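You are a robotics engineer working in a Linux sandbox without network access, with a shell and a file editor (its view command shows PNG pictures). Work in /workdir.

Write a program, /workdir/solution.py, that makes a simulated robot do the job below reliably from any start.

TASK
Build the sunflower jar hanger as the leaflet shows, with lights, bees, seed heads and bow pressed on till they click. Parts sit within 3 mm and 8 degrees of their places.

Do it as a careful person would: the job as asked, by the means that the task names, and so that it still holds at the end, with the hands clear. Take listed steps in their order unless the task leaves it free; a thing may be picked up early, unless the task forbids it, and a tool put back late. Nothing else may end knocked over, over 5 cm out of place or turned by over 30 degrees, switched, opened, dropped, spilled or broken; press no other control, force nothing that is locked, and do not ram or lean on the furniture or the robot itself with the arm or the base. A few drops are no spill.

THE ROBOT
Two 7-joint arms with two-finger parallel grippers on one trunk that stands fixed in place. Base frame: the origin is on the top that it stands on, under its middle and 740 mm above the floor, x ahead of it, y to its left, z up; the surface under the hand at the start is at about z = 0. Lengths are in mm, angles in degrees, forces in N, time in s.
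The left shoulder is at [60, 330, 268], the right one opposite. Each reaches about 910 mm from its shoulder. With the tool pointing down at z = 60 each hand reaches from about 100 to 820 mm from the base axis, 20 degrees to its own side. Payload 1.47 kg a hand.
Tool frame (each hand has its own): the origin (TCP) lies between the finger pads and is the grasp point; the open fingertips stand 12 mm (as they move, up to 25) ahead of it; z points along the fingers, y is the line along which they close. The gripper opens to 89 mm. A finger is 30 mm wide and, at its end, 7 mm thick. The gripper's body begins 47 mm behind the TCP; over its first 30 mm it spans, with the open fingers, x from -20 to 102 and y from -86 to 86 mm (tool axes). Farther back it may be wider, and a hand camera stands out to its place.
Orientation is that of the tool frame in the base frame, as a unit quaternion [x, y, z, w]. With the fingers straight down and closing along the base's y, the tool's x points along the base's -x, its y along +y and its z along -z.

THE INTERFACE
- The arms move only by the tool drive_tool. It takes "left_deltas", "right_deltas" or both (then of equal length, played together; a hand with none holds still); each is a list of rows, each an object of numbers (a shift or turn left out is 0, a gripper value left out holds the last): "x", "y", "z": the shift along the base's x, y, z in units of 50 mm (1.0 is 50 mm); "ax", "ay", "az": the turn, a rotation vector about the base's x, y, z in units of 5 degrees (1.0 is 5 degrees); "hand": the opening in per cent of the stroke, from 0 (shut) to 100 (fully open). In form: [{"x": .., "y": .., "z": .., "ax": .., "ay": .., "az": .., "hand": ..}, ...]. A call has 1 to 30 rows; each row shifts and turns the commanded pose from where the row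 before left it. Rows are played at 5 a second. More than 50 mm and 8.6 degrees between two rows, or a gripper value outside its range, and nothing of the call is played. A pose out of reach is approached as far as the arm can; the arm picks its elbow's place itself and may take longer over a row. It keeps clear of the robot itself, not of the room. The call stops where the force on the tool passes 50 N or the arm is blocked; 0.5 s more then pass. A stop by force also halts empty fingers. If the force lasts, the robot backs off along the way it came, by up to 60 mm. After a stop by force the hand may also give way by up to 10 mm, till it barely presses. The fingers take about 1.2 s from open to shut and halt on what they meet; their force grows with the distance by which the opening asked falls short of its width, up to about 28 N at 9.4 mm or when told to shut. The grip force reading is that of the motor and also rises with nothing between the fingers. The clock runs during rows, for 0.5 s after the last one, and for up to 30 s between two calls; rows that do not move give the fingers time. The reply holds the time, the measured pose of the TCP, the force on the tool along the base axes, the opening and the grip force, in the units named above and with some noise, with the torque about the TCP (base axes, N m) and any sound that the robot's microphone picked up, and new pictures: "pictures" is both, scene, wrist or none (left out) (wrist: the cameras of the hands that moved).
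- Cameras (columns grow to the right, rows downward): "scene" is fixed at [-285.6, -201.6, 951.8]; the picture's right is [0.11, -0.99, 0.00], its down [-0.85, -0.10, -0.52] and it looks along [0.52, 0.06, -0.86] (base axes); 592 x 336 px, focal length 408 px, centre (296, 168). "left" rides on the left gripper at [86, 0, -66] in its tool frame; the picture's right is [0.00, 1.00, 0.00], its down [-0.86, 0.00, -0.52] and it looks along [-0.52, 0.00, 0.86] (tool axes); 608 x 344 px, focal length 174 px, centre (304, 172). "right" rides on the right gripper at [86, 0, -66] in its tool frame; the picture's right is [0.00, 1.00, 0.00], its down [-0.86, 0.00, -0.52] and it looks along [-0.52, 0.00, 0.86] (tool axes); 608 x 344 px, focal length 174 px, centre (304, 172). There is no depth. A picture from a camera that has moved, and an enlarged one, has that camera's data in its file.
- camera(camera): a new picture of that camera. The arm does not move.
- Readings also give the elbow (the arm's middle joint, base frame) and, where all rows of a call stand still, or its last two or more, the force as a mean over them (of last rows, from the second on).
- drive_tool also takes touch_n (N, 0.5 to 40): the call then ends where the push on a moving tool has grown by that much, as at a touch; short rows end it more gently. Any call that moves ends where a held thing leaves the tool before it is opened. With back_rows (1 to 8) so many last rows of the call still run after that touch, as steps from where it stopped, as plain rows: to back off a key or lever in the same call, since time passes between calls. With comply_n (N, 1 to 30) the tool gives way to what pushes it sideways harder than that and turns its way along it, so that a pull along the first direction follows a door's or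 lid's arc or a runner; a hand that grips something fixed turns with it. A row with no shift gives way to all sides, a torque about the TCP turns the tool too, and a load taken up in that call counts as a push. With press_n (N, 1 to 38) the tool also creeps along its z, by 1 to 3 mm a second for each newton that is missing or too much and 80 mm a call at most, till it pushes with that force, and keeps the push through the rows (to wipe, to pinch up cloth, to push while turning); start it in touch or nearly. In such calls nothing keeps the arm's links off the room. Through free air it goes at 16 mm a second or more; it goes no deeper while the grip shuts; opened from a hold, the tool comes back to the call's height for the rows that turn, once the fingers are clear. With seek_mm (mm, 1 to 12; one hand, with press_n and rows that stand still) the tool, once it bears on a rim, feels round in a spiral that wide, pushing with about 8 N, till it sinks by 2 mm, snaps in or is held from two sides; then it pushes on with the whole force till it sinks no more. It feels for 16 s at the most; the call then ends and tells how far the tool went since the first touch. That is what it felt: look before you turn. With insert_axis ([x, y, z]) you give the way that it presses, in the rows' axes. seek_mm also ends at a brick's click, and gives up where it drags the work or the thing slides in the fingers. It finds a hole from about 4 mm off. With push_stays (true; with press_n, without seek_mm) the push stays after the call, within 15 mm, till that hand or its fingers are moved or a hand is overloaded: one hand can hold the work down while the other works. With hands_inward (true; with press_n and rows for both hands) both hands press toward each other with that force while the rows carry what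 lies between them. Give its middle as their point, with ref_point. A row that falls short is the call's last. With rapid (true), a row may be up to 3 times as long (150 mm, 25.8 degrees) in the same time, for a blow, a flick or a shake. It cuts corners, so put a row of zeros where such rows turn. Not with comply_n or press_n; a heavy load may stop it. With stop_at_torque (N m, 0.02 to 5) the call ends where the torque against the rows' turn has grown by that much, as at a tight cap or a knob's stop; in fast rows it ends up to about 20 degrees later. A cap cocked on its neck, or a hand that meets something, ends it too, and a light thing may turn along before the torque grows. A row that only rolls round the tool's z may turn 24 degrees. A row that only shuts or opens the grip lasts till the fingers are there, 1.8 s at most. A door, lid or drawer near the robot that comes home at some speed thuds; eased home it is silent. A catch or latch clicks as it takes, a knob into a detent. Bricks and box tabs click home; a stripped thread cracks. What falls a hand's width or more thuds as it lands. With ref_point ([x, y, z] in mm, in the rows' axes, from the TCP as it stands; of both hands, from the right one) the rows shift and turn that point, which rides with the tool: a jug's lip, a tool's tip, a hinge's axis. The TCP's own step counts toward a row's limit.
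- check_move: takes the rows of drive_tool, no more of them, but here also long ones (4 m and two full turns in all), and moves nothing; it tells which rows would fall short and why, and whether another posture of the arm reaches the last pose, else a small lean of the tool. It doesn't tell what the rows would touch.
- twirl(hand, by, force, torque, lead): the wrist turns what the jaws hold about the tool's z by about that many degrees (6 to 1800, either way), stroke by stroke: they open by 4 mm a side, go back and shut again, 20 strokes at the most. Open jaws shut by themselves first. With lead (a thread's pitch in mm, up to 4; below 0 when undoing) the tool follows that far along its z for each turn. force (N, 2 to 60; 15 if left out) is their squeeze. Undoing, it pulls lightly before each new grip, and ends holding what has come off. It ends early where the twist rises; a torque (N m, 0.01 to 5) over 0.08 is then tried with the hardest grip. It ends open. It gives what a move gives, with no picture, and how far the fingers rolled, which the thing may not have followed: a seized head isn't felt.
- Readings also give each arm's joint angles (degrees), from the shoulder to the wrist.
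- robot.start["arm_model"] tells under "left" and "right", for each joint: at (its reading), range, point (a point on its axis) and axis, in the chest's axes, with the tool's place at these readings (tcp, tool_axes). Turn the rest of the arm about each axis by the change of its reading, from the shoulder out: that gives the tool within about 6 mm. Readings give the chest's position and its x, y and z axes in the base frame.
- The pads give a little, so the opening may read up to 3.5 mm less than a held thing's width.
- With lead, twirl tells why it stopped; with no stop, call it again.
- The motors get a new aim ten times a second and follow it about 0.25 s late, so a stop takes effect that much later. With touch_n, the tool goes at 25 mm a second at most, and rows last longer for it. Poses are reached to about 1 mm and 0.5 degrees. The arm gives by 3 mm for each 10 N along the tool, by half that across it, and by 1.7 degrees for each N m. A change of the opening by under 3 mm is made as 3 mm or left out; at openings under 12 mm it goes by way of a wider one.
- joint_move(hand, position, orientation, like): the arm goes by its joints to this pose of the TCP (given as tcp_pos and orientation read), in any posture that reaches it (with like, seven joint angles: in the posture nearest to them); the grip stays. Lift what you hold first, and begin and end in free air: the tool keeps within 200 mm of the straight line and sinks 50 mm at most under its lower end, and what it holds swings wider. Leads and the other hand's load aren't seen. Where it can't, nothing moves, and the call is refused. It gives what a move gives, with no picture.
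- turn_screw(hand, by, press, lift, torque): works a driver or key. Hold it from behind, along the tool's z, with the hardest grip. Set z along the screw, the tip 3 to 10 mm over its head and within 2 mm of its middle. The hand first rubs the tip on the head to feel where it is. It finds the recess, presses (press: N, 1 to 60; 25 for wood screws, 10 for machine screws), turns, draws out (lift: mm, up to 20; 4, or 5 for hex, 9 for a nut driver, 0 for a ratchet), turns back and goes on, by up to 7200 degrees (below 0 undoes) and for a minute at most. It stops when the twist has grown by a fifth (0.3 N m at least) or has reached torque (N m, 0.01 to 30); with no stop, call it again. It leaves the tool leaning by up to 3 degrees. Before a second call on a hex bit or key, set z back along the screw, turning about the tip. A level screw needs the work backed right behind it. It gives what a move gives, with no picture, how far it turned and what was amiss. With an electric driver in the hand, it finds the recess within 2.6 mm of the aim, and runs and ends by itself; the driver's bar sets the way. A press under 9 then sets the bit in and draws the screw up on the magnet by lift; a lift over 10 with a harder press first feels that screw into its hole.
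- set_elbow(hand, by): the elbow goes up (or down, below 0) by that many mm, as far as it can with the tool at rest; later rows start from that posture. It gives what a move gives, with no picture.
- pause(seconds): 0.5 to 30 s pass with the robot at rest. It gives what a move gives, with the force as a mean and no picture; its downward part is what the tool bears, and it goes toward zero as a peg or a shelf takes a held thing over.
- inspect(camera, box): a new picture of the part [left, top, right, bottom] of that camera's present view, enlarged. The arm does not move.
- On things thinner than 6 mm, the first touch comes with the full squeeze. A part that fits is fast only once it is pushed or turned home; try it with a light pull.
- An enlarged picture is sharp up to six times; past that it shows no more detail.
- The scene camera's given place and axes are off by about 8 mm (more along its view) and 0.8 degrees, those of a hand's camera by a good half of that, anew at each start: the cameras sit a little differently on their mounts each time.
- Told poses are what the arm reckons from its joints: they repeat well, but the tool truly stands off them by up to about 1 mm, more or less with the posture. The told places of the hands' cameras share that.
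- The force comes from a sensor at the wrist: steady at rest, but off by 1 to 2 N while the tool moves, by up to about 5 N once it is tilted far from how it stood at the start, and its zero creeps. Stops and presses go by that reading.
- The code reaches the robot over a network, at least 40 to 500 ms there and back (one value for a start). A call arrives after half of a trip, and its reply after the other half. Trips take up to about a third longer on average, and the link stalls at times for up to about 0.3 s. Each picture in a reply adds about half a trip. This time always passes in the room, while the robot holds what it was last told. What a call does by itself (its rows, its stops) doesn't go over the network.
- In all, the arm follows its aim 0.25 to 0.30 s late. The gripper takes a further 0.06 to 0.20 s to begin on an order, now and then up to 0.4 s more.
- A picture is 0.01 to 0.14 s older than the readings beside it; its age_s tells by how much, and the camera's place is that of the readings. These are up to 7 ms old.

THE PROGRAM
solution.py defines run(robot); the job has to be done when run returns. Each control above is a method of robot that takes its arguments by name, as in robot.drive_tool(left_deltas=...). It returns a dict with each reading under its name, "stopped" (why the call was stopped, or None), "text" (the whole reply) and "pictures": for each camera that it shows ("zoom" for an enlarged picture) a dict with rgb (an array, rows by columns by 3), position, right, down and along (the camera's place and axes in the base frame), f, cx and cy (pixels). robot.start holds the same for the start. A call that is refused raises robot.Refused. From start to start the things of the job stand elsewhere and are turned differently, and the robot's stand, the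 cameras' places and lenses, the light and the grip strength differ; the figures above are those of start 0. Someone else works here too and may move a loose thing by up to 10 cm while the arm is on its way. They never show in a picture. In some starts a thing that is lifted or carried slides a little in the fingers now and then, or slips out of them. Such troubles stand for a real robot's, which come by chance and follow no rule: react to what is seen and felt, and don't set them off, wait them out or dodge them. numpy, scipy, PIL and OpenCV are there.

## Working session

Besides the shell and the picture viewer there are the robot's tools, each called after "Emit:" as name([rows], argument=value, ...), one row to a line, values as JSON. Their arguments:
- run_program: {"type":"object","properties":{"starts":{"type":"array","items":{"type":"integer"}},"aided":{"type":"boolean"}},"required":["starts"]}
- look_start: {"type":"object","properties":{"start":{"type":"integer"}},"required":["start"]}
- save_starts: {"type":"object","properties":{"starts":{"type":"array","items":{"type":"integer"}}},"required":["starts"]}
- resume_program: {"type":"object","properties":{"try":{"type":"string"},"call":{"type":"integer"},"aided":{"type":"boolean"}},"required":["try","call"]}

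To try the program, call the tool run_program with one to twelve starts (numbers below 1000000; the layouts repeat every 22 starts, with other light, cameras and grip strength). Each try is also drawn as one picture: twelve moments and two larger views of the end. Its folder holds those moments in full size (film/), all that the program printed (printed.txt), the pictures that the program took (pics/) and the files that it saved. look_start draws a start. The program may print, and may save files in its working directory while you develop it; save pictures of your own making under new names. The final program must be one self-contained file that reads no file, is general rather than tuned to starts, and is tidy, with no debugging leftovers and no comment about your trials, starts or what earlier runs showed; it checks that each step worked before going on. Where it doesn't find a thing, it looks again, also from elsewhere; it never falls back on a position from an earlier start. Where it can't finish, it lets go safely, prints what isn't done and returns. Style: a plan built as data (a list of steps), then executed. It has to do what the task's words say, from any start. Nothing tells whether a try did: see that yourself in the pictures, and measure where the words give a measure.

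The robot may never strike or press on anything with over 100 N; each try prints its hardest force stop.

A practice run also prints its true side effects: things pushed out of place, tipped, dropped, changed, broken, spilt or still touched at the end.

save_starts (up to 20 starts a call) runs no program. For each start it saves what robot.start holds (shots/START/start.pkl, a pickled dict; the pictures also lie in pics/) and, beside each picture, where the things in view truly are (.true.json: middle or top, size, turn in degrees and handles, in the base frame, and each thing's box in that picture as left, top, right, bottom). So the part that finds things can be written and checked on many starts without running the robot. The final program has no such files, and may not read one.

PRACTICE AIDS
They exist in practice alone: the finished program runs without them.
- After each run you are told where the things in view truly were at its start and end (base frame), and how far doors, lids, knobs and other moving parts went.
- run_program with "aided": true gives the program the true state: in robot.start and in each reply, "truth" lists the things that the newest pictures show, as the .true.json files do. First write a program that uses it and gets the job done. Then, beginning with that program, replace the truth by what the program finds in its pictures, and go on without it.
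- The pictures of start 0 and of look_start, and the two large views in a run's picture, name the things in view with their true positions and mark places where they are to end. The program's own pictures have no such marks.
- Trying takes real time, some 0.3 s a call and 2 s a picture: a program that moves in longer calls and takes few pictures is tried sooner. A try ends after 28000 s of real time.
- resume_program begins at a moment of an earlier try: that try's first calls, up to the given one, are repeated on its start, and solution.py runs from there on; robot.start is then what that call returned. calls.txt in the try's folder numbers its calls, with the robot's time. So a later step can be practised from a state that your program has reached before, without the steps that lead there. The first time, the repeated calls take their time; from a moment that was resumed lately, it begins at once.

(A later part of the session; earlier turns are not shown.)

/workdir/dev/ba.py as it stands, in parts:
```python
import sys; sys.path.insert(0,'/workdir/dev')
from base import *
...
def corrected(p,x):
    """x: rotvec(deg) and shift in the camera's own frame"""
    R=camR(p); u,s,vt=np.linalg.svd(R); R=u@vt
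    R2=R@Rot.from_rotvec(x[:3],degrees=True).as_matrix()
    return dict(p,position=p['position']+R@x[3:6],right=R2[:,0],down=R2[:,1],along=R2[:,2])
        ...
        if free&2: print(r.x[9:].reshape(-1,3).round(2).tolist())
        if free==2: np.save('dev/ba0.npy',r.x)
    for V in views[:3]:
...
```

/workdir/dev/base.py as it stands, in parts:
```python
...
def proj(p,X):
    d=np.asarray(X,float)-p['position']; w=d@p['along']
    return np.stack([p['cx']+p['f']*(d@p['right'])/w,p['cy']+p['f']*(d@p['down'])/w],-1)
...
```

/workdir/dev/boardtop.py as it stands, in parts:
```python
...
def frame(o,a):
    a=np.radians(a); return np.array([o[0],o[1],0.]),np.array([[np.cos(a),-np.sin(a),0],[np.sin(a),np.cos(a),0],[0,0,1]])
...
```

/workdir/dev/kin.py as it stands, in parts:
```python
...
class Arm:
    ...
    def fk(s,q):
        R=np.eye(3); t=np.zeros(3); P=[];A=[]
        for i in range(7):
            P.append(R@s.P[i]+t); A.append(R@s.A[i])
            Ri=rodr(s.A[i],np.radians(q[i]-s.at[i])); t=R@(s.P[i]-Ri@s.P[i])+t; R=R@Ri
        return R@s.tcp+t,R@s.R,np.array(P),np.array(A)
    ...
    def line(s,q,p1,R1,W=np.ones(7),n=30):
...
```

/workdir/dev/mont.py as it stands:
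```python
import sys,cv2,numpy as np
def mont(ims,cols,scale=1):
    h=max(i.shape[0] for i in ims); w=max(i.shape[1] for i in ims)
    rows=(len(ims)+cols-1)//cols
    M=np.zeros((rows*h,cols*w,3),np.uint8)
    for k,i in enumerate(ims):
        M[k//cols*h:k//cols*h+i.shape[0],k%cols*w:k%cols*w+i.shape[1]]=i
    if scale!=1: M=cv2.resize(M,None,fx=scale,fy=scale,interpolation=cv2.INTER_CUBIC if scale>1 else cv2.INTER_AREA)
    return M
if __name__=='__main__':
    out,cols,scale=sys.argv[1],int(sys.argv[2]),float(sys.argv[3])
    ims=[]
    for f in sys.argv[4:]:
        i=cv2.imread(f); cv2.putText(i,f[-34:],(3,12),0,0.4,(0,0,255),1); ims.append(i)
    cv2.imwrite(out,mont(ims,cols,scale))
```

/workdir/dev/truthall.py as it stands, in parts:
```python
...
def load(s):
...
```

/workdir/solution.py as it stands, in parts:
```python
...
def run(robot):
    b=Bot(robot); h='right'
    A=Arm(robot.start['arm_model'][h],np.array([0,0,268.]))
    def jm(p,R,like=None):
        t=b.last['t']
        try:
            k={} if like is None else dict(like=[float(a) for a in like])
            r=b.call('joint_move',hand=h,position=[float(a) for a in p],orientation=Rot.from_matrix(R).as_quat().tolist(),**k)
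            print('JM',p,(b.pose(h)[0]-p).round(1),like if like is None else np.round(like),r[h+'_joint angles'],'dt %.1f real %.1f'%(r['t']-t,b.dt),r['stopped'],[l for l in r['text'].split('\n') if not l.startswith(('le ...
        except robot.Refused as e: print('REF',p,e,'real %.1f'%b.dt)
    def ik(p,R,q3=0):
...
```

View /workdir/v/a.png

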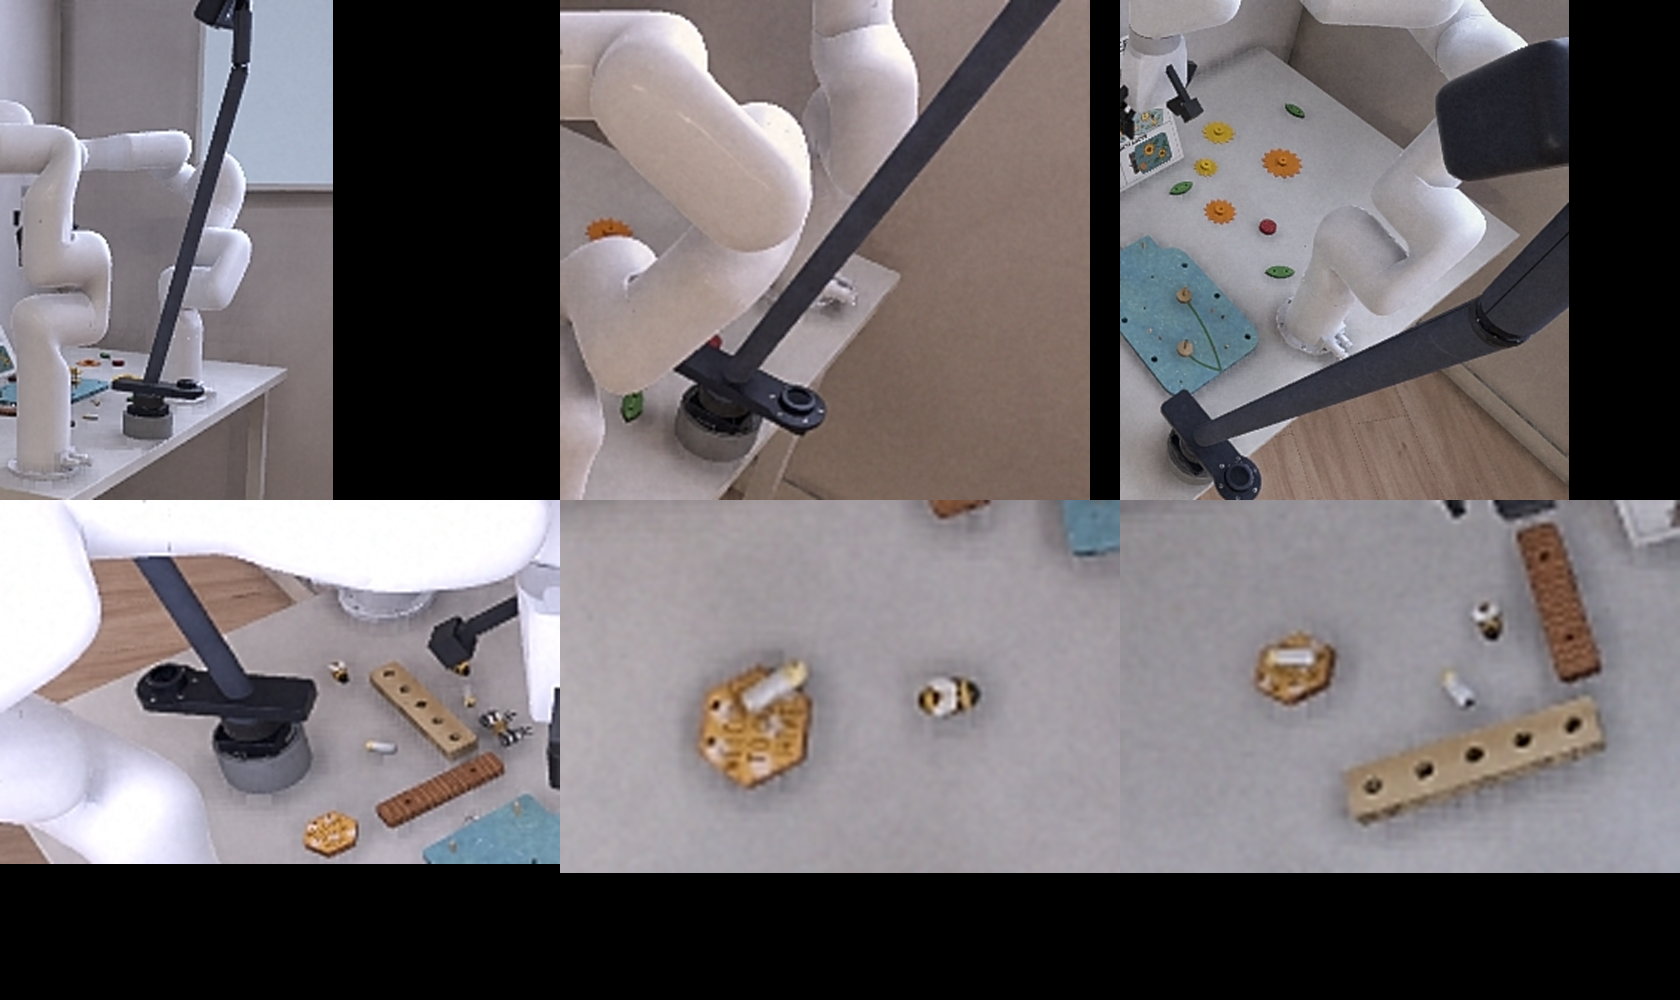

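```bash
cd /workdir
python3 - <<'E'
import sys; sys.path.insert(0,'/workdir/dev')
from ba import *
from mont import mont
from kin import *
L=pickle.load(open('runs/006_start1/log.pkl','rb'))
ims=[]
for i in (1,5,7,9):
    p=L[i]; ims.append((255*(p['rgb'][...,::-1]/255.)**0.55).astype(np.uint8))
for i in (4,8):
    p=L[i]; ims.append((255*(p['rgb'][...,::-1]/255.)**0.55).astype(np.uint8))
# inner face of finger rectified, open hand
out=[]
for p in (L[1],):
    r=p['read']; R=Rot.from_quat(r['right_orientation']).as_matrix(); t=np.array(r['right_tcp_pos']); w=r['right_grip_width']
    for sg in (1,-1):
        X,Z=np.meshgrid(np.arange(-40,40,0.2),np.arange(-50,18.8,0.2))
        P=np.stack([X,np.full(X.shape,sg*w/2),Z],-1)@R.T+t; q=proj(p,P).astype(np.float32)-.5
        im=cv2.remap(p['rgb'],q[...,0],q[...,1],cv2.INTER_CUBIC); im=(255*(im[...,::-1]/255.)**0.5).astype(np.uint8)
        for g in range(-30,40,10): cv2.putText(im,str(g),(int((g+40)*5)-8,10),0,0.35,(0,0,255)); cv2.line(im,(int((g+40)*5),12),(int((g+40)*5),20),(0,0,255))
        for g in range(-40,20,10): cv2.putText(im,'-- %d'%g,(0,int((g+50)*5)+3),0,0.35,(0,0,255))
        ims.append(im)
im=cv2.imread('runs/003_start0/pics/002_zoom.png')[:200,:150]; ims.append(cv2.resize(im,None,fx=1.7,fy=1.7))
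cv2.imwrite('v/a.png',mont(ims,3))
S=pickle.load(open('shots/0/start.pkl','rb')); A=Arm(S['arm_model']['left'],np.array([0,0,268.]))
n=np.array([1,1,0])/2**.5
for q in ([154.6,-40.9,-90.1,138.6,-54.2,55.1,-173.9],[145.8,-37.9,-78.3,142.5,-38.8,62.1,-138.7],[121.4,-35.1,-58.4,147.7,-33.2,62.5,-150.6]):
    p,R,P,Ax=A.fk(q); print(210-(P-[522.2,-47,0])@n,Ax[3]@n)
E
```

```text
[270.24549776 270.24549776  89.50774221 106.96739735 329.02225607 329.02225607 391.98534805] 0.7127185465947125
[270.24549776 270.24549776  93.44133039 111.24122014 338.78219632 338.78219632 397.07508503] 0.7210824034950646
[270.24549776 270.24549776 106.50579948 117.77481834 310.28243871 310.28243871 358.80241978] 0.8005787565577145
```

View /workdir/v/a.png

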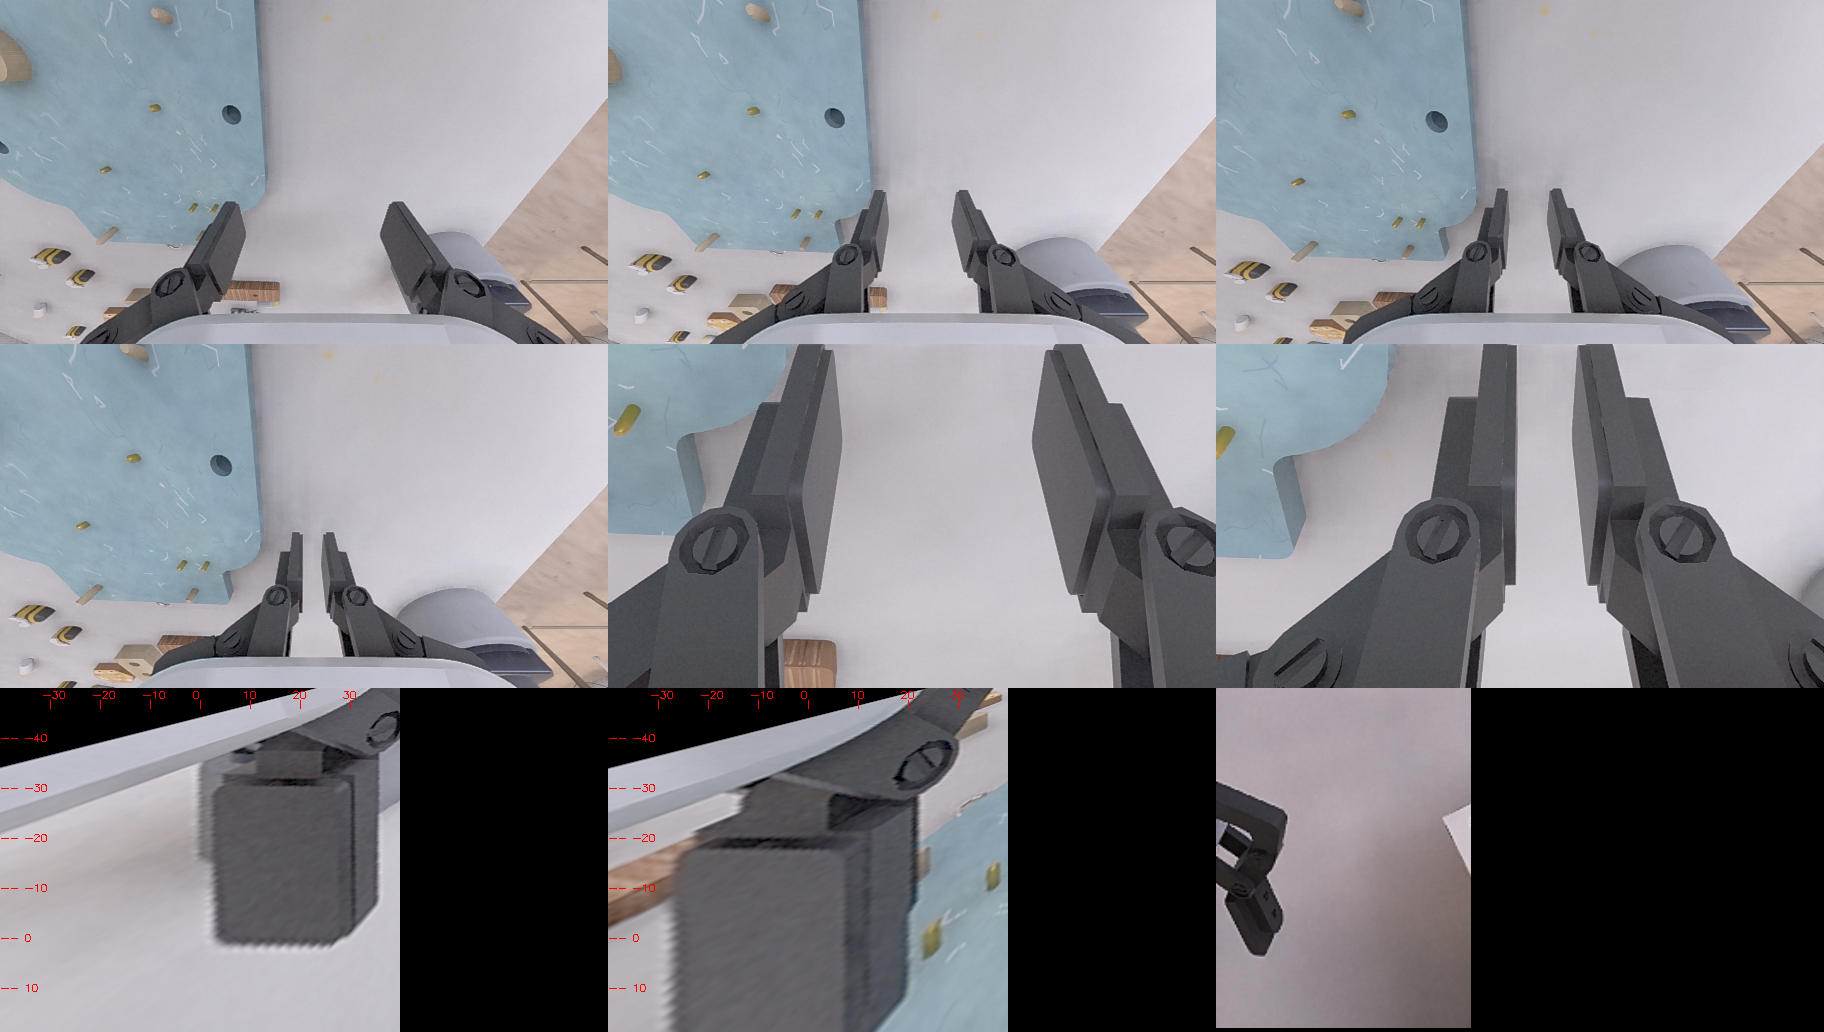

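```bash
cd /workdir
mkdir -p dev/src; cat > dev/build.py <<'E'
import glob,sys,shutil
s='\n\n'.join(open(f).read().rstrip('\n')+'\n' for f in sorted(glob.glob('/workdir/dev/src/*.py')))
open('/workdir/dev/main.py','w').write(s)
if 'final' in sys.argv: open('/workdir/solution.py','w').write(s)
E
cat > dev/src/00_head.py <<'E'
"""Build the sunflower jar hanger as the leaflet shows.

Lengths are in mm, angles in degrees; poses are 4 x 4 matrices in the base frame.
"""
import heapq
from dataclasses import dataclass, field

import cv2
import numpy as np
from scipy import ndimage
from scipy.optimize import least_squares, minimize
from scipy.spatial import cKDTree
from scipy.spatial.transform import Rotation


class Trouble(Exception):
    """Something didn't go as planned; the message says what."""


# ---------------------------------------------------------------- geometry

UP = np.array([0.0, 0.0, 1.0])


def about(axis, degrees):
    """Rotation matrices about the x, y or z axis (0, 1, 2)."""
    angle = np.radians(degrees)
    i, j = (axis + 1) % 3, (axis + 2) % 3
    R = np.zeros(np.shape(angle) + (3, 3))
    R[..., axis, axis] = 1
    R[..., i, i] = R[..., j, j] = np.cos(angle)
    R[..., j, i] = np.sin(angle)
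    R[..., i, j] = -R[..., j, i]
    return R


def pose(position=(0, 0, 0), R=np.eye(3)):
    T = np.eye(4)
    T[:3, :3], T[:3, 3] = R, position
    return T


def flat(x=0.0, y=0.0, z=0.0, yaw=0.0):
    return pose((x, y, z), about(2, yaw))


def twist(v):
    """The pose of a shift v[:3] and a rotation vector v[3:]."""
    return pose(v[:3], Rotation.from_rotvec(v[3:], degrees=True).as_matrix())


def inverse(T):
    return np.linalg.inv(T)


def apply(T, points):
    return np.asarray(points, float) @ np.swapaxes(T[..., :3, :3], -1, -2) + (
        T[:3, 3] if T.ndim == 2 else T[..., None, :3, 3])


def raised(T, by):
    return flat(z=by) @ T


def difference(A, B):
    """Shift and rotation vector that lead from A to B, in the base's axes."""
    turn = B[..., :3, :3] @ np.swapaxes(A[..., :3, :3], -1, -2)
    return np.concatenate([B[..., :3, 3] - A[..., :3, 3],
                           Rotation.from_matrix(turn).as_rotvec(degrees=True)], -1)


def apart(A, B):
    """Distance and angle between two poses."""
    d = difference(A, B)
    return norm(d[..., :3]), norm(d[..., 3:])


def norm(v):
    return np.linalg.norm(v, axis=-1)


def unit(v):
    return v / np.maximum(norm(v), 1e-9)[..., None]


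def wrap(degrees, period=360.0):
    return (degrees + period / 2) % period - period / 2


def yaw_of(T):
    return np.degrees(np.arctan2(T[1, 0], T[0, 0]))


def lean_of(T):
    return np.degrees(np.arccos(np.clip(T[2, 2], -1, 1)))


def downward(yaw, tilt=0.0):
    """Tool axes with the camera facing along yaw and the fingers leaning that way by tilt."""
    return about(2, yaw) @ about(1, 180.0 - tilt)
E
cat > dev/src/20_arm.py <<'E'
# ---------------------------------------------------------------- the robot's build

HANDS = ("left", "right")
OTHER = {"left": "right", "right": "left"}
SHOULDER = {"left": np.array([60.0, 330.0, 268.0]), "right": np.array([60.0, -330.0, 268.0])}
SENSE = {"left": np.array([-1, 1, -1, 1, -1, 1, -1]), "right": np.ones(7)}
AXES = (2, 1, 2, 1, 2, 1, 2)
LINKS = np.array([[0, 0, 0], [0, 0, 0], [52.5, 0, 293], [-77.5, 0, 342.5], [0, 0, 0], [-76, 0, 247], [0, 0, 0]])
LIMITS = np.array([[-175, 175], [-116, 118], [-175, 175], [30, 181], [-175, 175], [-95, 178], [-175, 175]])
TOOL_AXES = about(2, 180.0)
CAMERA_MOUNT = pose((86, 0, -66), about(1, -31.1) @ about(2, 90.0))
STROKE = 88.9

# Balls that fill the links: joint that carries it, centre from that joint, radius.
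ARM_BALLS = np.array([
    [0, 0, 55, 0, 62], [0, 0, -55, 0, 62], [1, 0, 50, 90, 58], [1, 0, -50, 90, 58], [1, 0, 0, 170, 56],
    [2, 25, 0, 235, 58], [3, 0, 50, 0, 60], [3, 0, -50, 0, 60], [3, -60, 45, 60, 58], [3, -60, -45, 60, 58],
    [3, -77, 0, 130, 52], [3, -77, 0, 195, 50], [4, 0, 40, -80, 48], [4, 0, -40, -80, 48],
    [4, 0, 45, 0, 50], [4, 0, -45, 0, 50], [5, -76, 0, -10, 52], [5, -76, 0, 50, 48]])
SHOULDER_BALLS, WRIST_BALLS = slice(0, 5), slice(12, 18)
FIXED_BALLS = np.array(
    [[60 + x, y, z, r] for y in (-330, 330) for x, z, r in
     [(0, -5, 68), (0, 50, 56), (0, 100, 56), (0, 150, 56), (0, 200, 60), (-80, 30, 40)]]
    + [[0, 0, z, 58] for z in (10, 50)] + [[x, 0, 103, 34] for x in (-85, -45, 0, 42)]
    + [[-9 - 152 * k, 0, 113 + 600 * k, 34] for k in np.linspace(0, 1, 15)] + [[-130, 0, 860, 110]])


def fingertip(opening):
    """How far the fingertips stand ahead of the TCP."""
    return np.sqrt(55.0 ** 2 - (opening / 2 - 8.5) ** 2) - 29.8


def hand_balls(opening):
    """Balls that fill the hand (tool frame): those of the finger pads, and the others."""
    tip, y = fingertip(opening), opening / 2
    pads = [[x, s * (y + 3.5), tip - z, 3.8] for s in (-1, 1) for x in (-11.5, -4, 4, 11.5) for z in (3.8, 11)]
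    pads += [[x, s * (y + 5.5), tip - z, 6.5] for s in (-1, 1) for x in (-9, 0, 9) for z in (20, 32)]
    rest = [[0, s * dy, z, r] for s in (-1, 1) for dy, z, r in
            [(y + 12, tip - 46, 15), (y + 23, tip - 66, 20), (22, -70, 24), (y / 2 + 30, -80, 24), (16, -102, 34)]]
    rest += [[0, 0, -130, 45], [0, 0, -160, 45], [88, 0, -73, 26], [72, 0, -105, 14], [52, 0, -125, 14]]
    return np.array(pads), np.array(rest, float)


def chain(hand, q):
    """Axes and places of the seven joints, and the tool's pose, for rows of joint angles."""
    q = np.atleast_2d(q) * SENSE[hand]
    R, p = np.eye(3), np.tile(SHOULDER[hand], (len(q), 1))
    frames, places = [], []
    for i in range(7):
        R = R @ about(AXES[i], q[:, i])
        frames.append(R)
        places.append(p)
        p = p + R @ LINKS[i]
    T = np.tile(np.eye(4), (len(q), 1, 1))
    T[:, :3, :3], T[:, :3, 3] = R @ TOOL_AXES, p
    return np.stack(frames, 1), np.stack(places, 1), T


def link_balls(frames, places):
    joint = ARM_BALLS[:, 0]
    return places[:, joint] + np.einsum("nkij,kj->nki", frames[:, joint], ARM_BALLS[:, 1:4])


def follow(hand, q, goal, steps=4):
    """The joint angles to which a straight move leads: the arm takes the least joint motion."""
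    q = np.array(q, float, ndmin=2)
    for left in [*range(steps, 0, -1), 1, 1]:
        frames, places, T = chain(hand, q)
        axes = frames[:, range(7), :, AXES].swapaxes(0, 1) * SENSE[hand][:, None]
        J = np.concatenate([np.cross(axes, T[:, None, :3, 3] - places) / 1000, axes], -1)
        error = difference(T, goal) * np.repeat([1e-3, np.pi / 180], 3) / left
        q += np.degrees(J @ np.linalg.solve(J.swapaxes(1, 2) @ J + 1e-5 * np.eye(6), error[..., None]))[..., 0]
    return q


def slack(q):
    """Degrees left to the nearest joint limit."""
    return np.minimum(q - LIMITS[:, 0], LIMITS[:, 1] - q).min(-1)


def postures(hand, tools, step=6.0):
    """Joint angles that reach the tool poses, and for each row the index of its pose."""
    upper, fore = LINKS[2], LINKS[3]
    rolls = np.arange(-165.0, 166.0, step)
    index, q7 = np.repeat(np.arange(len(tools)), len(rolls)), np.tile(rolls, len(tools))
    R6 = tools[index, :3, :3] @ TOOL_AXES @ about(2, -q7)
    wrist = tools[index, :3, 3] - R6 @ LINKS[5] - SHOULDER[hand]
    bend = (norm(wrist) ** 2 - upper @ upper - fore @ fore) / (2 * norm(upper) * norm(fore))
    q4 = np.degrees(np.arccos(np.clip(bend, -1, 1)) + np.arctan2(upper[0], upper[2]) - np.arctan2(fore[0], fore[2]))
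    line = unit(upper + about(1, q4) @ fore)
    across = np.cross([0, 1.0, 0], line)
    forearm = about(1, q4) @ UP
    w = unit(wrist)
    slope = np.sum(R6[:, :, 1] * w, -1)
    e1 = unit(R6[:, :, 1] - slope[:, None] * w)
    cos = -np.sum(forearm * line, -1) * slope / (np.sum(forearm * across, -1) * np.sqrt(1.000001 - slope ** 2))
    k = np.flatnonzero((np.abs(bend) < 1) & (np.abs(cos) < 1))
    rows = []
    for side in (1, -1):
        n = cos[k, None] * e1[k] + side * np.sqrt(1 - cos[k, None] ** 2) * np.cross(w[k], e1[k])
        R3 = (np.stack([n, np.cross(w[k], n), w[k]], -1)
              @ np.stack([across[k], np.cross(line[k], across[k]), line[k]], 1))
        rest = (R3 @ about(1, q4[k])).swapaxes(1, 2) @ R6[k]
        for s in (1, -1):
            q = np.degrees(np.column_stack([
                np.arctan2(s * R3[:, 1, 2], s * R3[:, 0, 2]), s * np.arccos(np.clip(R3[:, 2, 2], -1, 1)),
                np.arctan2(s * R3[:, 2, 1], -s * R3[:, 2, 0]), np.radians(q4[k]),
                np.arctan2(-rest[:, 0, 1], rest[:, 1, 1]), np.arctan2(-rest[:, 2, 0], rest[:, 2, 2]),
                np.radians(q7[k])]))
            rows.append(q * SENSE[hand])
    q, index = np.concatenate(rows), np.tile(index[k], 4)
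    keep = (slack(q) > 7) & (np.abs(q[:, 2]) < 110) & (np.abs(q[:, 4]) < 150)
    return q[keep], index[keep]


def awkwardness(q):
    """Low for a posture with the elbow up, away from the limits and from full stretch."""
    return ((q[:, 2] / 70) ** 2 + (q[:, 4] / 110) ** 2 + np.maximum(25 - slack(q), 0) / 15
            + np.maximum(np.abs(q[:, 1]) - 60, 0) / 40)
E
cat > dev/src/30_space.py <<'E'
# ---------------------------------------------------------------- free space and paths

LEAFLET_SIZE, LEAFLET_LEAN = (428.0, 306.0), 30.0
# The work place as seen from the middle of the leaflet's foot (x into the leaflet, y to its left).
TABLE = ((-590.0, 205.0), (-650.0, 650.0))
WALLS = np.array([[-1.0, 0.0, 208.0], [-0.392, 0.920, 715.0]])
HOVER = 60.0


def gap_between(a, radii_a, b, radii_b):
    """Least gap between two sets of balls, for each row of a."""
    squared = (a ** 2).sum(-1)[..., None] + (b ** 2).sum(-1)[..., None, :] - 2 * a @ np.swapaxes(b, -1, -2)
    return (np.sqrt(np.maximum(squared, 0)) - radii_a[:, None] - radii_b).min((-1, -2))


class Space:
    """The room left for one arm, with a given opening and load, among the given things."""

    def __init__(self, hand, leaflet, other_balls, things, opening, load=None):
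        self.hand, self.to_room = hand, inverse(leaflet)
        self.pads, self.rest = hand_balls(opening)
        self.load = np.zeros((0, 4)) if load is None else load
        self.robot = np.vstack([FIXED_BALLS, other_balls + [0, 0, 0, 25]])
        self.tree = cKDTree(things if len(things) else [[0, 0, -1e4]])

    def from_room(self, centres, radii):
        x, y, z = np.moveaxis(apply(self.to_room, centres), -1, 0)
        sin, cos = np.sin(np.radians(LEAFLET_LEAN)), np.cos(np.radians(LEAFLET_LEAN))
        front, along = z * sin - x * cos, x * sin + z * cos
        beyond = np.maximum(along - LEAFLET_SIZE[1], 0)
        profile = np.where(beyond > 0, np.hypot(front, beyond), front)
        profile = np.where(front < 0, np.maximum(z - LEAFLET_SIZE[1] * cos, 0), profile)
        gap = np.hypot(profile, np.maximum(np.abs(y) - LEAFLET_SIZE[0] / 2, 0))
        for a, b, c in WALLS:
            gap = np.minimum(gap, a * x + b * y + c)
        return (gap - radii).min(-1)

    def from_things(self, centres, radii):
        gap = np.full(centres.shape[:-1], 100.0)
        low = centres[..., 2] - radii < 80
        gap[low] = self.tree.query(centres[low], distance_upper_bound=90)[0]
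        return np.minimum((gap - radii).min(-1), 25)

    def hand_gap(self, tools):
        """Spare room round the hand at these tool poses; below 0 it is too tight."""
        small = np.vstack([self.pads, self.load])
        pads, rest = apply(tools, small[:, :3]), apply(tools, self.rest[:, :3])
        radii = self.rest[:, 3]
        return np.min([
            self.from_room(pads, small[:, 3]) - 6, self.from_things(pads, small[:, 3]) - 1.5,
            gap_between(pads, small[:, 3], self.robot[:, :3], self.robot[:, 3]) - 4,
            self.from_room(rest, radii) - 8, self.from_things(rest, radii) - 4,
            (rest[..., 2] - radii).min(-1) - 6,
            gap_between(rest, radii, self.robot[:, :3], self.robot[:, 3]) - 6], 0)

    def arm_gap(self, q):
        """Spare room round the arm's links in these postures."""
        frames, places, tools = chain(self.hand, q)
        links, radii = link_balls(frames, places), ARM_BALLS[:, 4]
        hand = np.vstack([self.rest, self.load, self.pads[::5]])
        front = np.concatenate([links[:, WRIST_BALLS], apply(tools, hand[:, :3])], 1)
        front_radii = np.concatenate([radii[WRIST_BALLS], hand[:, 3]])
        return np.min([
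            self.from_room(links, radii) - 12, (links[..., 2] - radii).min(-1) - 25,
            self.from_things(links[:, WRIST_BALLS], radii[WRIST_BALLS]) - 4,
            gap_between(links[:, 5:], radii[5:], self.robot[:, :3], self.robot[:, 3]) - 10,
            gap_between(front, front_radii, links[:, SHOULDER_BALLS], radii[SHOULDER_BALLS]) - 6,
            gap_between(apply(tools, self.rest[-5:, :3]), self.rest[-5:, 3], links[:, 6:14], radii[6:14]) - 4], 0)

    def gap(self, q):
        return np.minimum(self.arm_gap(q), self.hand_gap(chain(self.hand, q)[2]))

    def reach(self, tools, near=None, rise=HOVER, tries=10):
        """For each tool pose: the cost of getting there from straight above, and the posture to begin in."""
        tools = np.asarray(tools)
        costs, best = np.full(len(tools), np.inf), np.zeros((len(tools), 7))
        room = self.hand_gap(tools)
        for height in np.linspace(0, rise, 6)[1:] if rise else ():
            open_ = room > 0
            room[open_] = np.minimum(room[open_], self.hand_gap(raised(tools[open_], height)))
        open_ = np.flatnonzero(room > 0)
        q, index = postures(self.hand, tools[open_])
        index = open_[index]
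        cost = awkwardness(q) + np.maximum(5 - room[index], 0) / 4
        if near is not None:
            cost += np.abs(q - near).max(1) / 250 + np.abs(q - near).mean(1) / 100
        order = np.lexsort((cost, index))
        q, index, cost = q[order], index[order], cost[order]
        rank = np.arange(len(q)) - np.searchsorted(index, index)
        for first, last in ((0, 2), (2, tries), (tries, 5 * tries)):
            k = np.flatnonzero((rank >= first) & (rank < last) & np.isinf(costs[index]))
            gap = self.arm_gap(q[k]) if len(k) else np.zeros(0)
            k, gap = k[gap > 0], gap[gap > 0]
            if not len(k):
                continue
            goal = raised(tools[index[k]], rise)
            above = follow(self.hand, q[k], goal, 2)
            gap = np.minimum(gap, self.arm_gap(above))
            good = (gap > 0) & (slack(above) > 5) & (apart(chain(self.hand, above)[2], goal)[0] < 1)
            for i, total, start in zip(index[k][good], (cost[k] + np.maximum(15 - gap, 0) / 15)[good], above[good]):
                if total < costs[i]:
                    costs[i], best[i] = total, start
        return costs, best

    def route(self, start, goal):
        """Postures that lead from start to goal by straight moves of the joints, or None."""
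        ends = np.array([start, goal])
        need = np.minimum(self.gap(ends), 10) - 1.5

        def free(a, b):
            q = np.linspace(a, b, int(np.abs(b - a).max() / 2.5) + 3)
            close = np.abs(q[:, None] - ends).max(-1) < 12
            return np.all(self.gap(q) > np.where(close, need, max(need.min(), 4)).min(-1))

        if free(start, goal):
            return [start, goal]
        tools = chain(self.hand, ends)[2]
        lifted = [follow(self.hand, ends, raised(tools, by)) for by in (40, 100, 200)]
        folded = [ends * [1, 0, 0, 0, 0, 0, 1] + [0, q2, 0, q4, 0, 180 - q2 - q4, 0]
                  for q2, q4 in ((-30, 120), (-10, 80), (0, 45))]
        mixed = [np.where(np.arange(7) == 6, pair[::-1], pair) for pair in lifted[1:] + folded]
        random = np.random.default_rng(0)
        share = random.random((80, 1))
        scattered = share * lifted[1][0] + (1 - share) * lifted[1][1] + random.normal(0, 22, (80, 7))
        nodes = np.vstack(lifted + folded + mixed + [scattered])
        nodes = nodes[slack(nodes) > 3]
        nodes = np.vstack([ends, nodes[self.gap(nodes) > 2]])
        length = np.abs(nodes[:, None] - nodes) @ [1, 1.5, 1, 1, 0.5, 0.5, 0.3] + 25
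        queue, done = [(0.0, 0.0, [0])], set()
        while queue:
            _, so_far, way = heapq.heappop(queue)
            here = way[-1]
            if here in done or (len(way) > 1 and not free(nodes[way[-2]], nodes[here])):
                continue
            if here == 1:
                return list(nodes[way])
            done.add(here)
            for k in set(range(len(nodes))) - done:
                heapq.heappush(queue, (so_far + length[here, k] + length[k, 1] * (k != 1),
                                       so_far + length[here, k], way + [k]))
        return None


def short_legs(hand, a, b):
    """Cut a straight move of the joints into legs on which the tool runs nearly straight."""
    p = chain(hand, np.linspace(a, b, 15))[2][:, :3, 3]
    bulge = norm(p - np.linspace(p[0], p[-1], 15)).max()
    if bulge < 110 and p[:, 2].min() > min(p[0, 2], p[-1, 2]) - 25 and np.abs(b - a).max() < 170:
        return [b]
    return short_legs(hand, a, (a + b) / 2) + short_legs(hand, (a + b) / 2, b)
E
python3 dev/build.py; python3 - <<'E'
import sys,time,pickle; sys.path.insert(0,'/workdir/dev')
from main import *
np.set_printoptions(suppress=True,linewidth=200,precision=2)
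S=pickle.load(open('shots/0/start.pkl','rb'))
for h in HANDS:
    q=np.array(S[h+'_joint angles']); T=chain(h,q)[2]; print(T[0,:3].round(2).tolist())
    Q,i=postures(h,T); print(len(Q),np.abs(difference(chain(h,Q)[2],T)).max(), np.abs(Q-q).max(1).min())
    print((T[0]@CAMERA_MOUNT)[:3].T.tolist())
    print(follow(h,q,pose([300,330 if h=='left' else -330,300],downward(0)),20))
leaf=flat(522,-47,0,45)
f,p,T=chain('right',S['right_joint angles']); ob=np.c_[link_balls(f,p)[0],ARM_BALLS[:,4]]
sp=Space('left',leaf,ob,[],40)
print(sp.arm_gap(np.array([[154.6,-40.9,-90.1,138.6,-54.2,55.1,-173.9],[145.8,-37.9,-78.3,142.5,-38.8,62.1,-138.7],[121.4,-35.1,-58.4,147.7,-33.2,62.5,-150.6],S['left_joint angles']])))
for xy in [(343,260),(86,-62),(32,195),(-75,36),(445,-48),(255,130)]:
    tools=np.array([pose((*xy,26),downward(y,t)) for t in (0,-20,20) for y in range(0,360,30)])
    t=time.time(); c,b=sp.reach(tools); print(xy,time.time()-t,c.round(1).tolist())
    t=time.time(); r=sp.route(np.array(S['left_joint angles']),b[np.argmin(c)]); print(time.time()-t,None if r is None else np.array(r).round().tolist())
E
```

```text
[[-1.0, 0.0, -0.0, 379.51], [0.0, 1.0, 0.0, 95.89], [0.0, 0.0, -1.0, 296.75]]
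22 7.362301511193436e-05 5.90016521466724
[[0.0005173270854964913, 0.9999997865497168, 0.00039909047528421737], [0.8568193365607284, -0.00064903355627038, 0.5156163333827544], [0.5156164823474124, 7.52061412775556e-05, -0.8568194894350366], [293.58361296901785, 95.90521088977637, 362.8407506241173]]
[[  39.89  -55.32  -24.72  142.65  -20.12   90.05 -154.81]]
[[-1.0, 0.0, -0.0, 410.81], [0.0, 1.0, 0.0, -213.69], [0.0, 0.0, -1.0, 298.33]]
29 0.00012375164277500517 3.3939102750929067
[[0.0015592057197440392, 0.9999984692735581, 0.0007939320273781315], [0.8563247242029284, -0.0017452032212290987, 0.5164348177500188], [0.5164354128023193, -0.00012536449733031006, -0.8563261345348749], [324.82084470394483, -213.60582977839533, 364.3413965460129]]
[[  50.11  -59.57  -29.72  141.97  -25.36   93.58 -147.71]]
[-2.71  1.14  3.69 21.  ]
(343, 260) 0.0204923152923584 [0.8, 0.6, 0.6, 0.6, 0.6, 0.6, 0.6, inf, inf, 0.6, 0.6, 0.7, inf, inf, inf, inf, 1.3, 2.3, 2.1, 1.1, 0.9, 0.2, 0.7, inf, 2.1, 1.1, 0.9, 0.2, inf, inf, inf, inf, inf, inf, 1.3, 2.3]
0.02778029441833496 [[54.0, -17.0, -16.0, 122.0, -5.0, 74.0, -140.0], [10.0, -27.0, 16.0, 149.0, -12.0, 66.0, 120.0], [7.0, -14.0, 18.0, 157.0, -19.0, 46.0, 129.0]]
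(86, -62) 0.007004261016845703 [inf, inf, inf, inf, 0.8, 1.8, inf, inf, inf, inf, inf, inf, 1.1, inf, inf, inf, inf, inf, inf, inf, inf, inf, inf, inf, inf, inf, inf, 0.0, 0.0, 0.0, 1.0, inf, inf, inf, inf, inf]
0.002415180206298828 [[54.0, -17.0, -16.0, 122.0, -5.0, 74.0, -140.0], [89.0, 13.0, -2.0, 124.0, -1.0, 63.0, -3.0]]
(32, 195) 0.013023138046264648 [inf, inf, inf, inf, inf, inf, inf, inf, inf, inf, inf, inf, 2.5, inf, inf, inf, inf, 2.8, 2.3, 2.8, inf, inf, 2.4, 2.4, inf, 2.8, inf, 4.2, 2.7, 4.1, 2.7, inf, inf, inf, inf, 2.9]
0.21262454986572266 [[54.0, -17.0, -16.0, 122.0, -5.0, 74.0, -140.0], [66.0, -34.0, -17.0, 141.0, 119.0, -13.0, -90.0], [109.0, -24.0, 18.0, 152.0, 170.0, -63.0, -50.0], [108.0, -7.0, 26.0, 159.0, 163.0, -43.0, -32.0]]
(-75, 36) 0.0021321773529052734 [inf, inf, inf, inf, inf, inf, inf, inf, inf, inf, inf, inf, inf, inf, inf, inf, inf, inf, inf, inf, inf, inf, inf, inf, inf, inf, inf, inf, inf, inf, inf, inf, inf, inf, inf, inf]
0.0024602413177490234 [[54.0, -17.0, -16.0, 122.0, -5.0, 74.0, -140.0], [0.0, 0.0, 0.0, 0.0, 0.0, 0.0, 0.0]]
(445, -48) 0.009567975997924805 [0.0, 0.0, 0.0, 0.0, 0.0, 0.0, 0.0, inf, inf, 0.0, 0.2, 0.3, 0.0, 0.0, 0.1, 0.1, 0.0, 0.0, 0.1, 0.1, 0.0, 0.0, 0.5, 0.5, 0.1, 0.1, 0.0, 0.0, 0.0, 0.0, inf, inf, inf, inf, 0.0, 0.0]
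0.001569509506225586 [[54.0, -17.0, -16.0, 122.0, -5.0, 74.0, -140.0], [43.0, 23.0, 1.0, 111.0, -1.0, 46.0, -105.0]]
(255, 130) 0.014146804809570312 [0.8, 0.8, 0.8, 0.8, 0.8, 0.8, 0.8, 0.8, 0.8, 0.8, 0.9, 0.8, 1.3, 0.4, 0.9, 1.2, 2.3, 2.1, 1.2, 0.9, 0.5, 1.0, 1.4, 1.3, 1.2, 0.9, 0.5, 0.4, 0.1, 0.1, inf, 0.4, 0.9, 1.2, 2.3, 2.1]
0.0027205944061279297 [[54.0, -17.0, -16.0, 122.0, -5.0, 74.0, -140.0], [27.0, -7.0, 16.0, 149.0, 7.0, 58.0, 7.0]]
```

```bash
cd /workdir; ls dev dev/src runs
python3 - <<'E'
import sys; sys.path.insert(0,'/workdir/dev')
from ba import *
import main as M
x=np.load('dev/ba0.npy')
L=[corrected(p,x) for p in pickle.load(open('runs/004_start0/log.pkl','rb'))]
F=M.flat(522.2,-47.0,0.5,45.04)
U,V=np.meshgrid(np.arange(-240,240,0.4),np.arange(330,-20,-0.4))
P=M.apply(F,np.stack([V*np.sin(np.radians(30.27)),-U,V*np.cos(np.radians(30.27))],-1))
out=None
for p in L:
    uv=proj(p,P).astype(np.float32)-.5; im=cv2.remap(p['rgb'],uv[...,0],uv[...,1],cv2.INTER_LINEAR)
    ok=(uv[...,0]>2)&(uv[...,0]<605)&(uv[...,1]>2)&(uv[...,1]<341)
    if out is None: out=im
    else: out[ok]=im[ok]
im=out[...,::-1].copy()
for g in range(-220,240,20): cv2.putText(im,str(g),(int((g+240)/.4)-12,10),0,0.35,(0,0,255)); cv2.line(im,(int((g+240)/.4),12),(int((g+240)/.4),875),(120,120,255))
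for g in range(0,330,20): cv2.putText(im,'%d'%g,(0,int((330-g)/.4)+3),0,0.35,(0,0,255)); cv2.line(im,(25,int((330-g)/.4)),(1200,int((330-g)/.4)),(120,120,255))
cv2.imwrite('v/a.png',im)
E
```

```text
dev:
__pycache__
ba.py
ba0.npy
base.py
boardtop.py
build.py
kin.py
main.py
mont.py
src
truthall.py

dev/src:
00_head.py
20_arm.py
30_space.py

runs:
003_start0
004_start0
005_start0
006_start1
```

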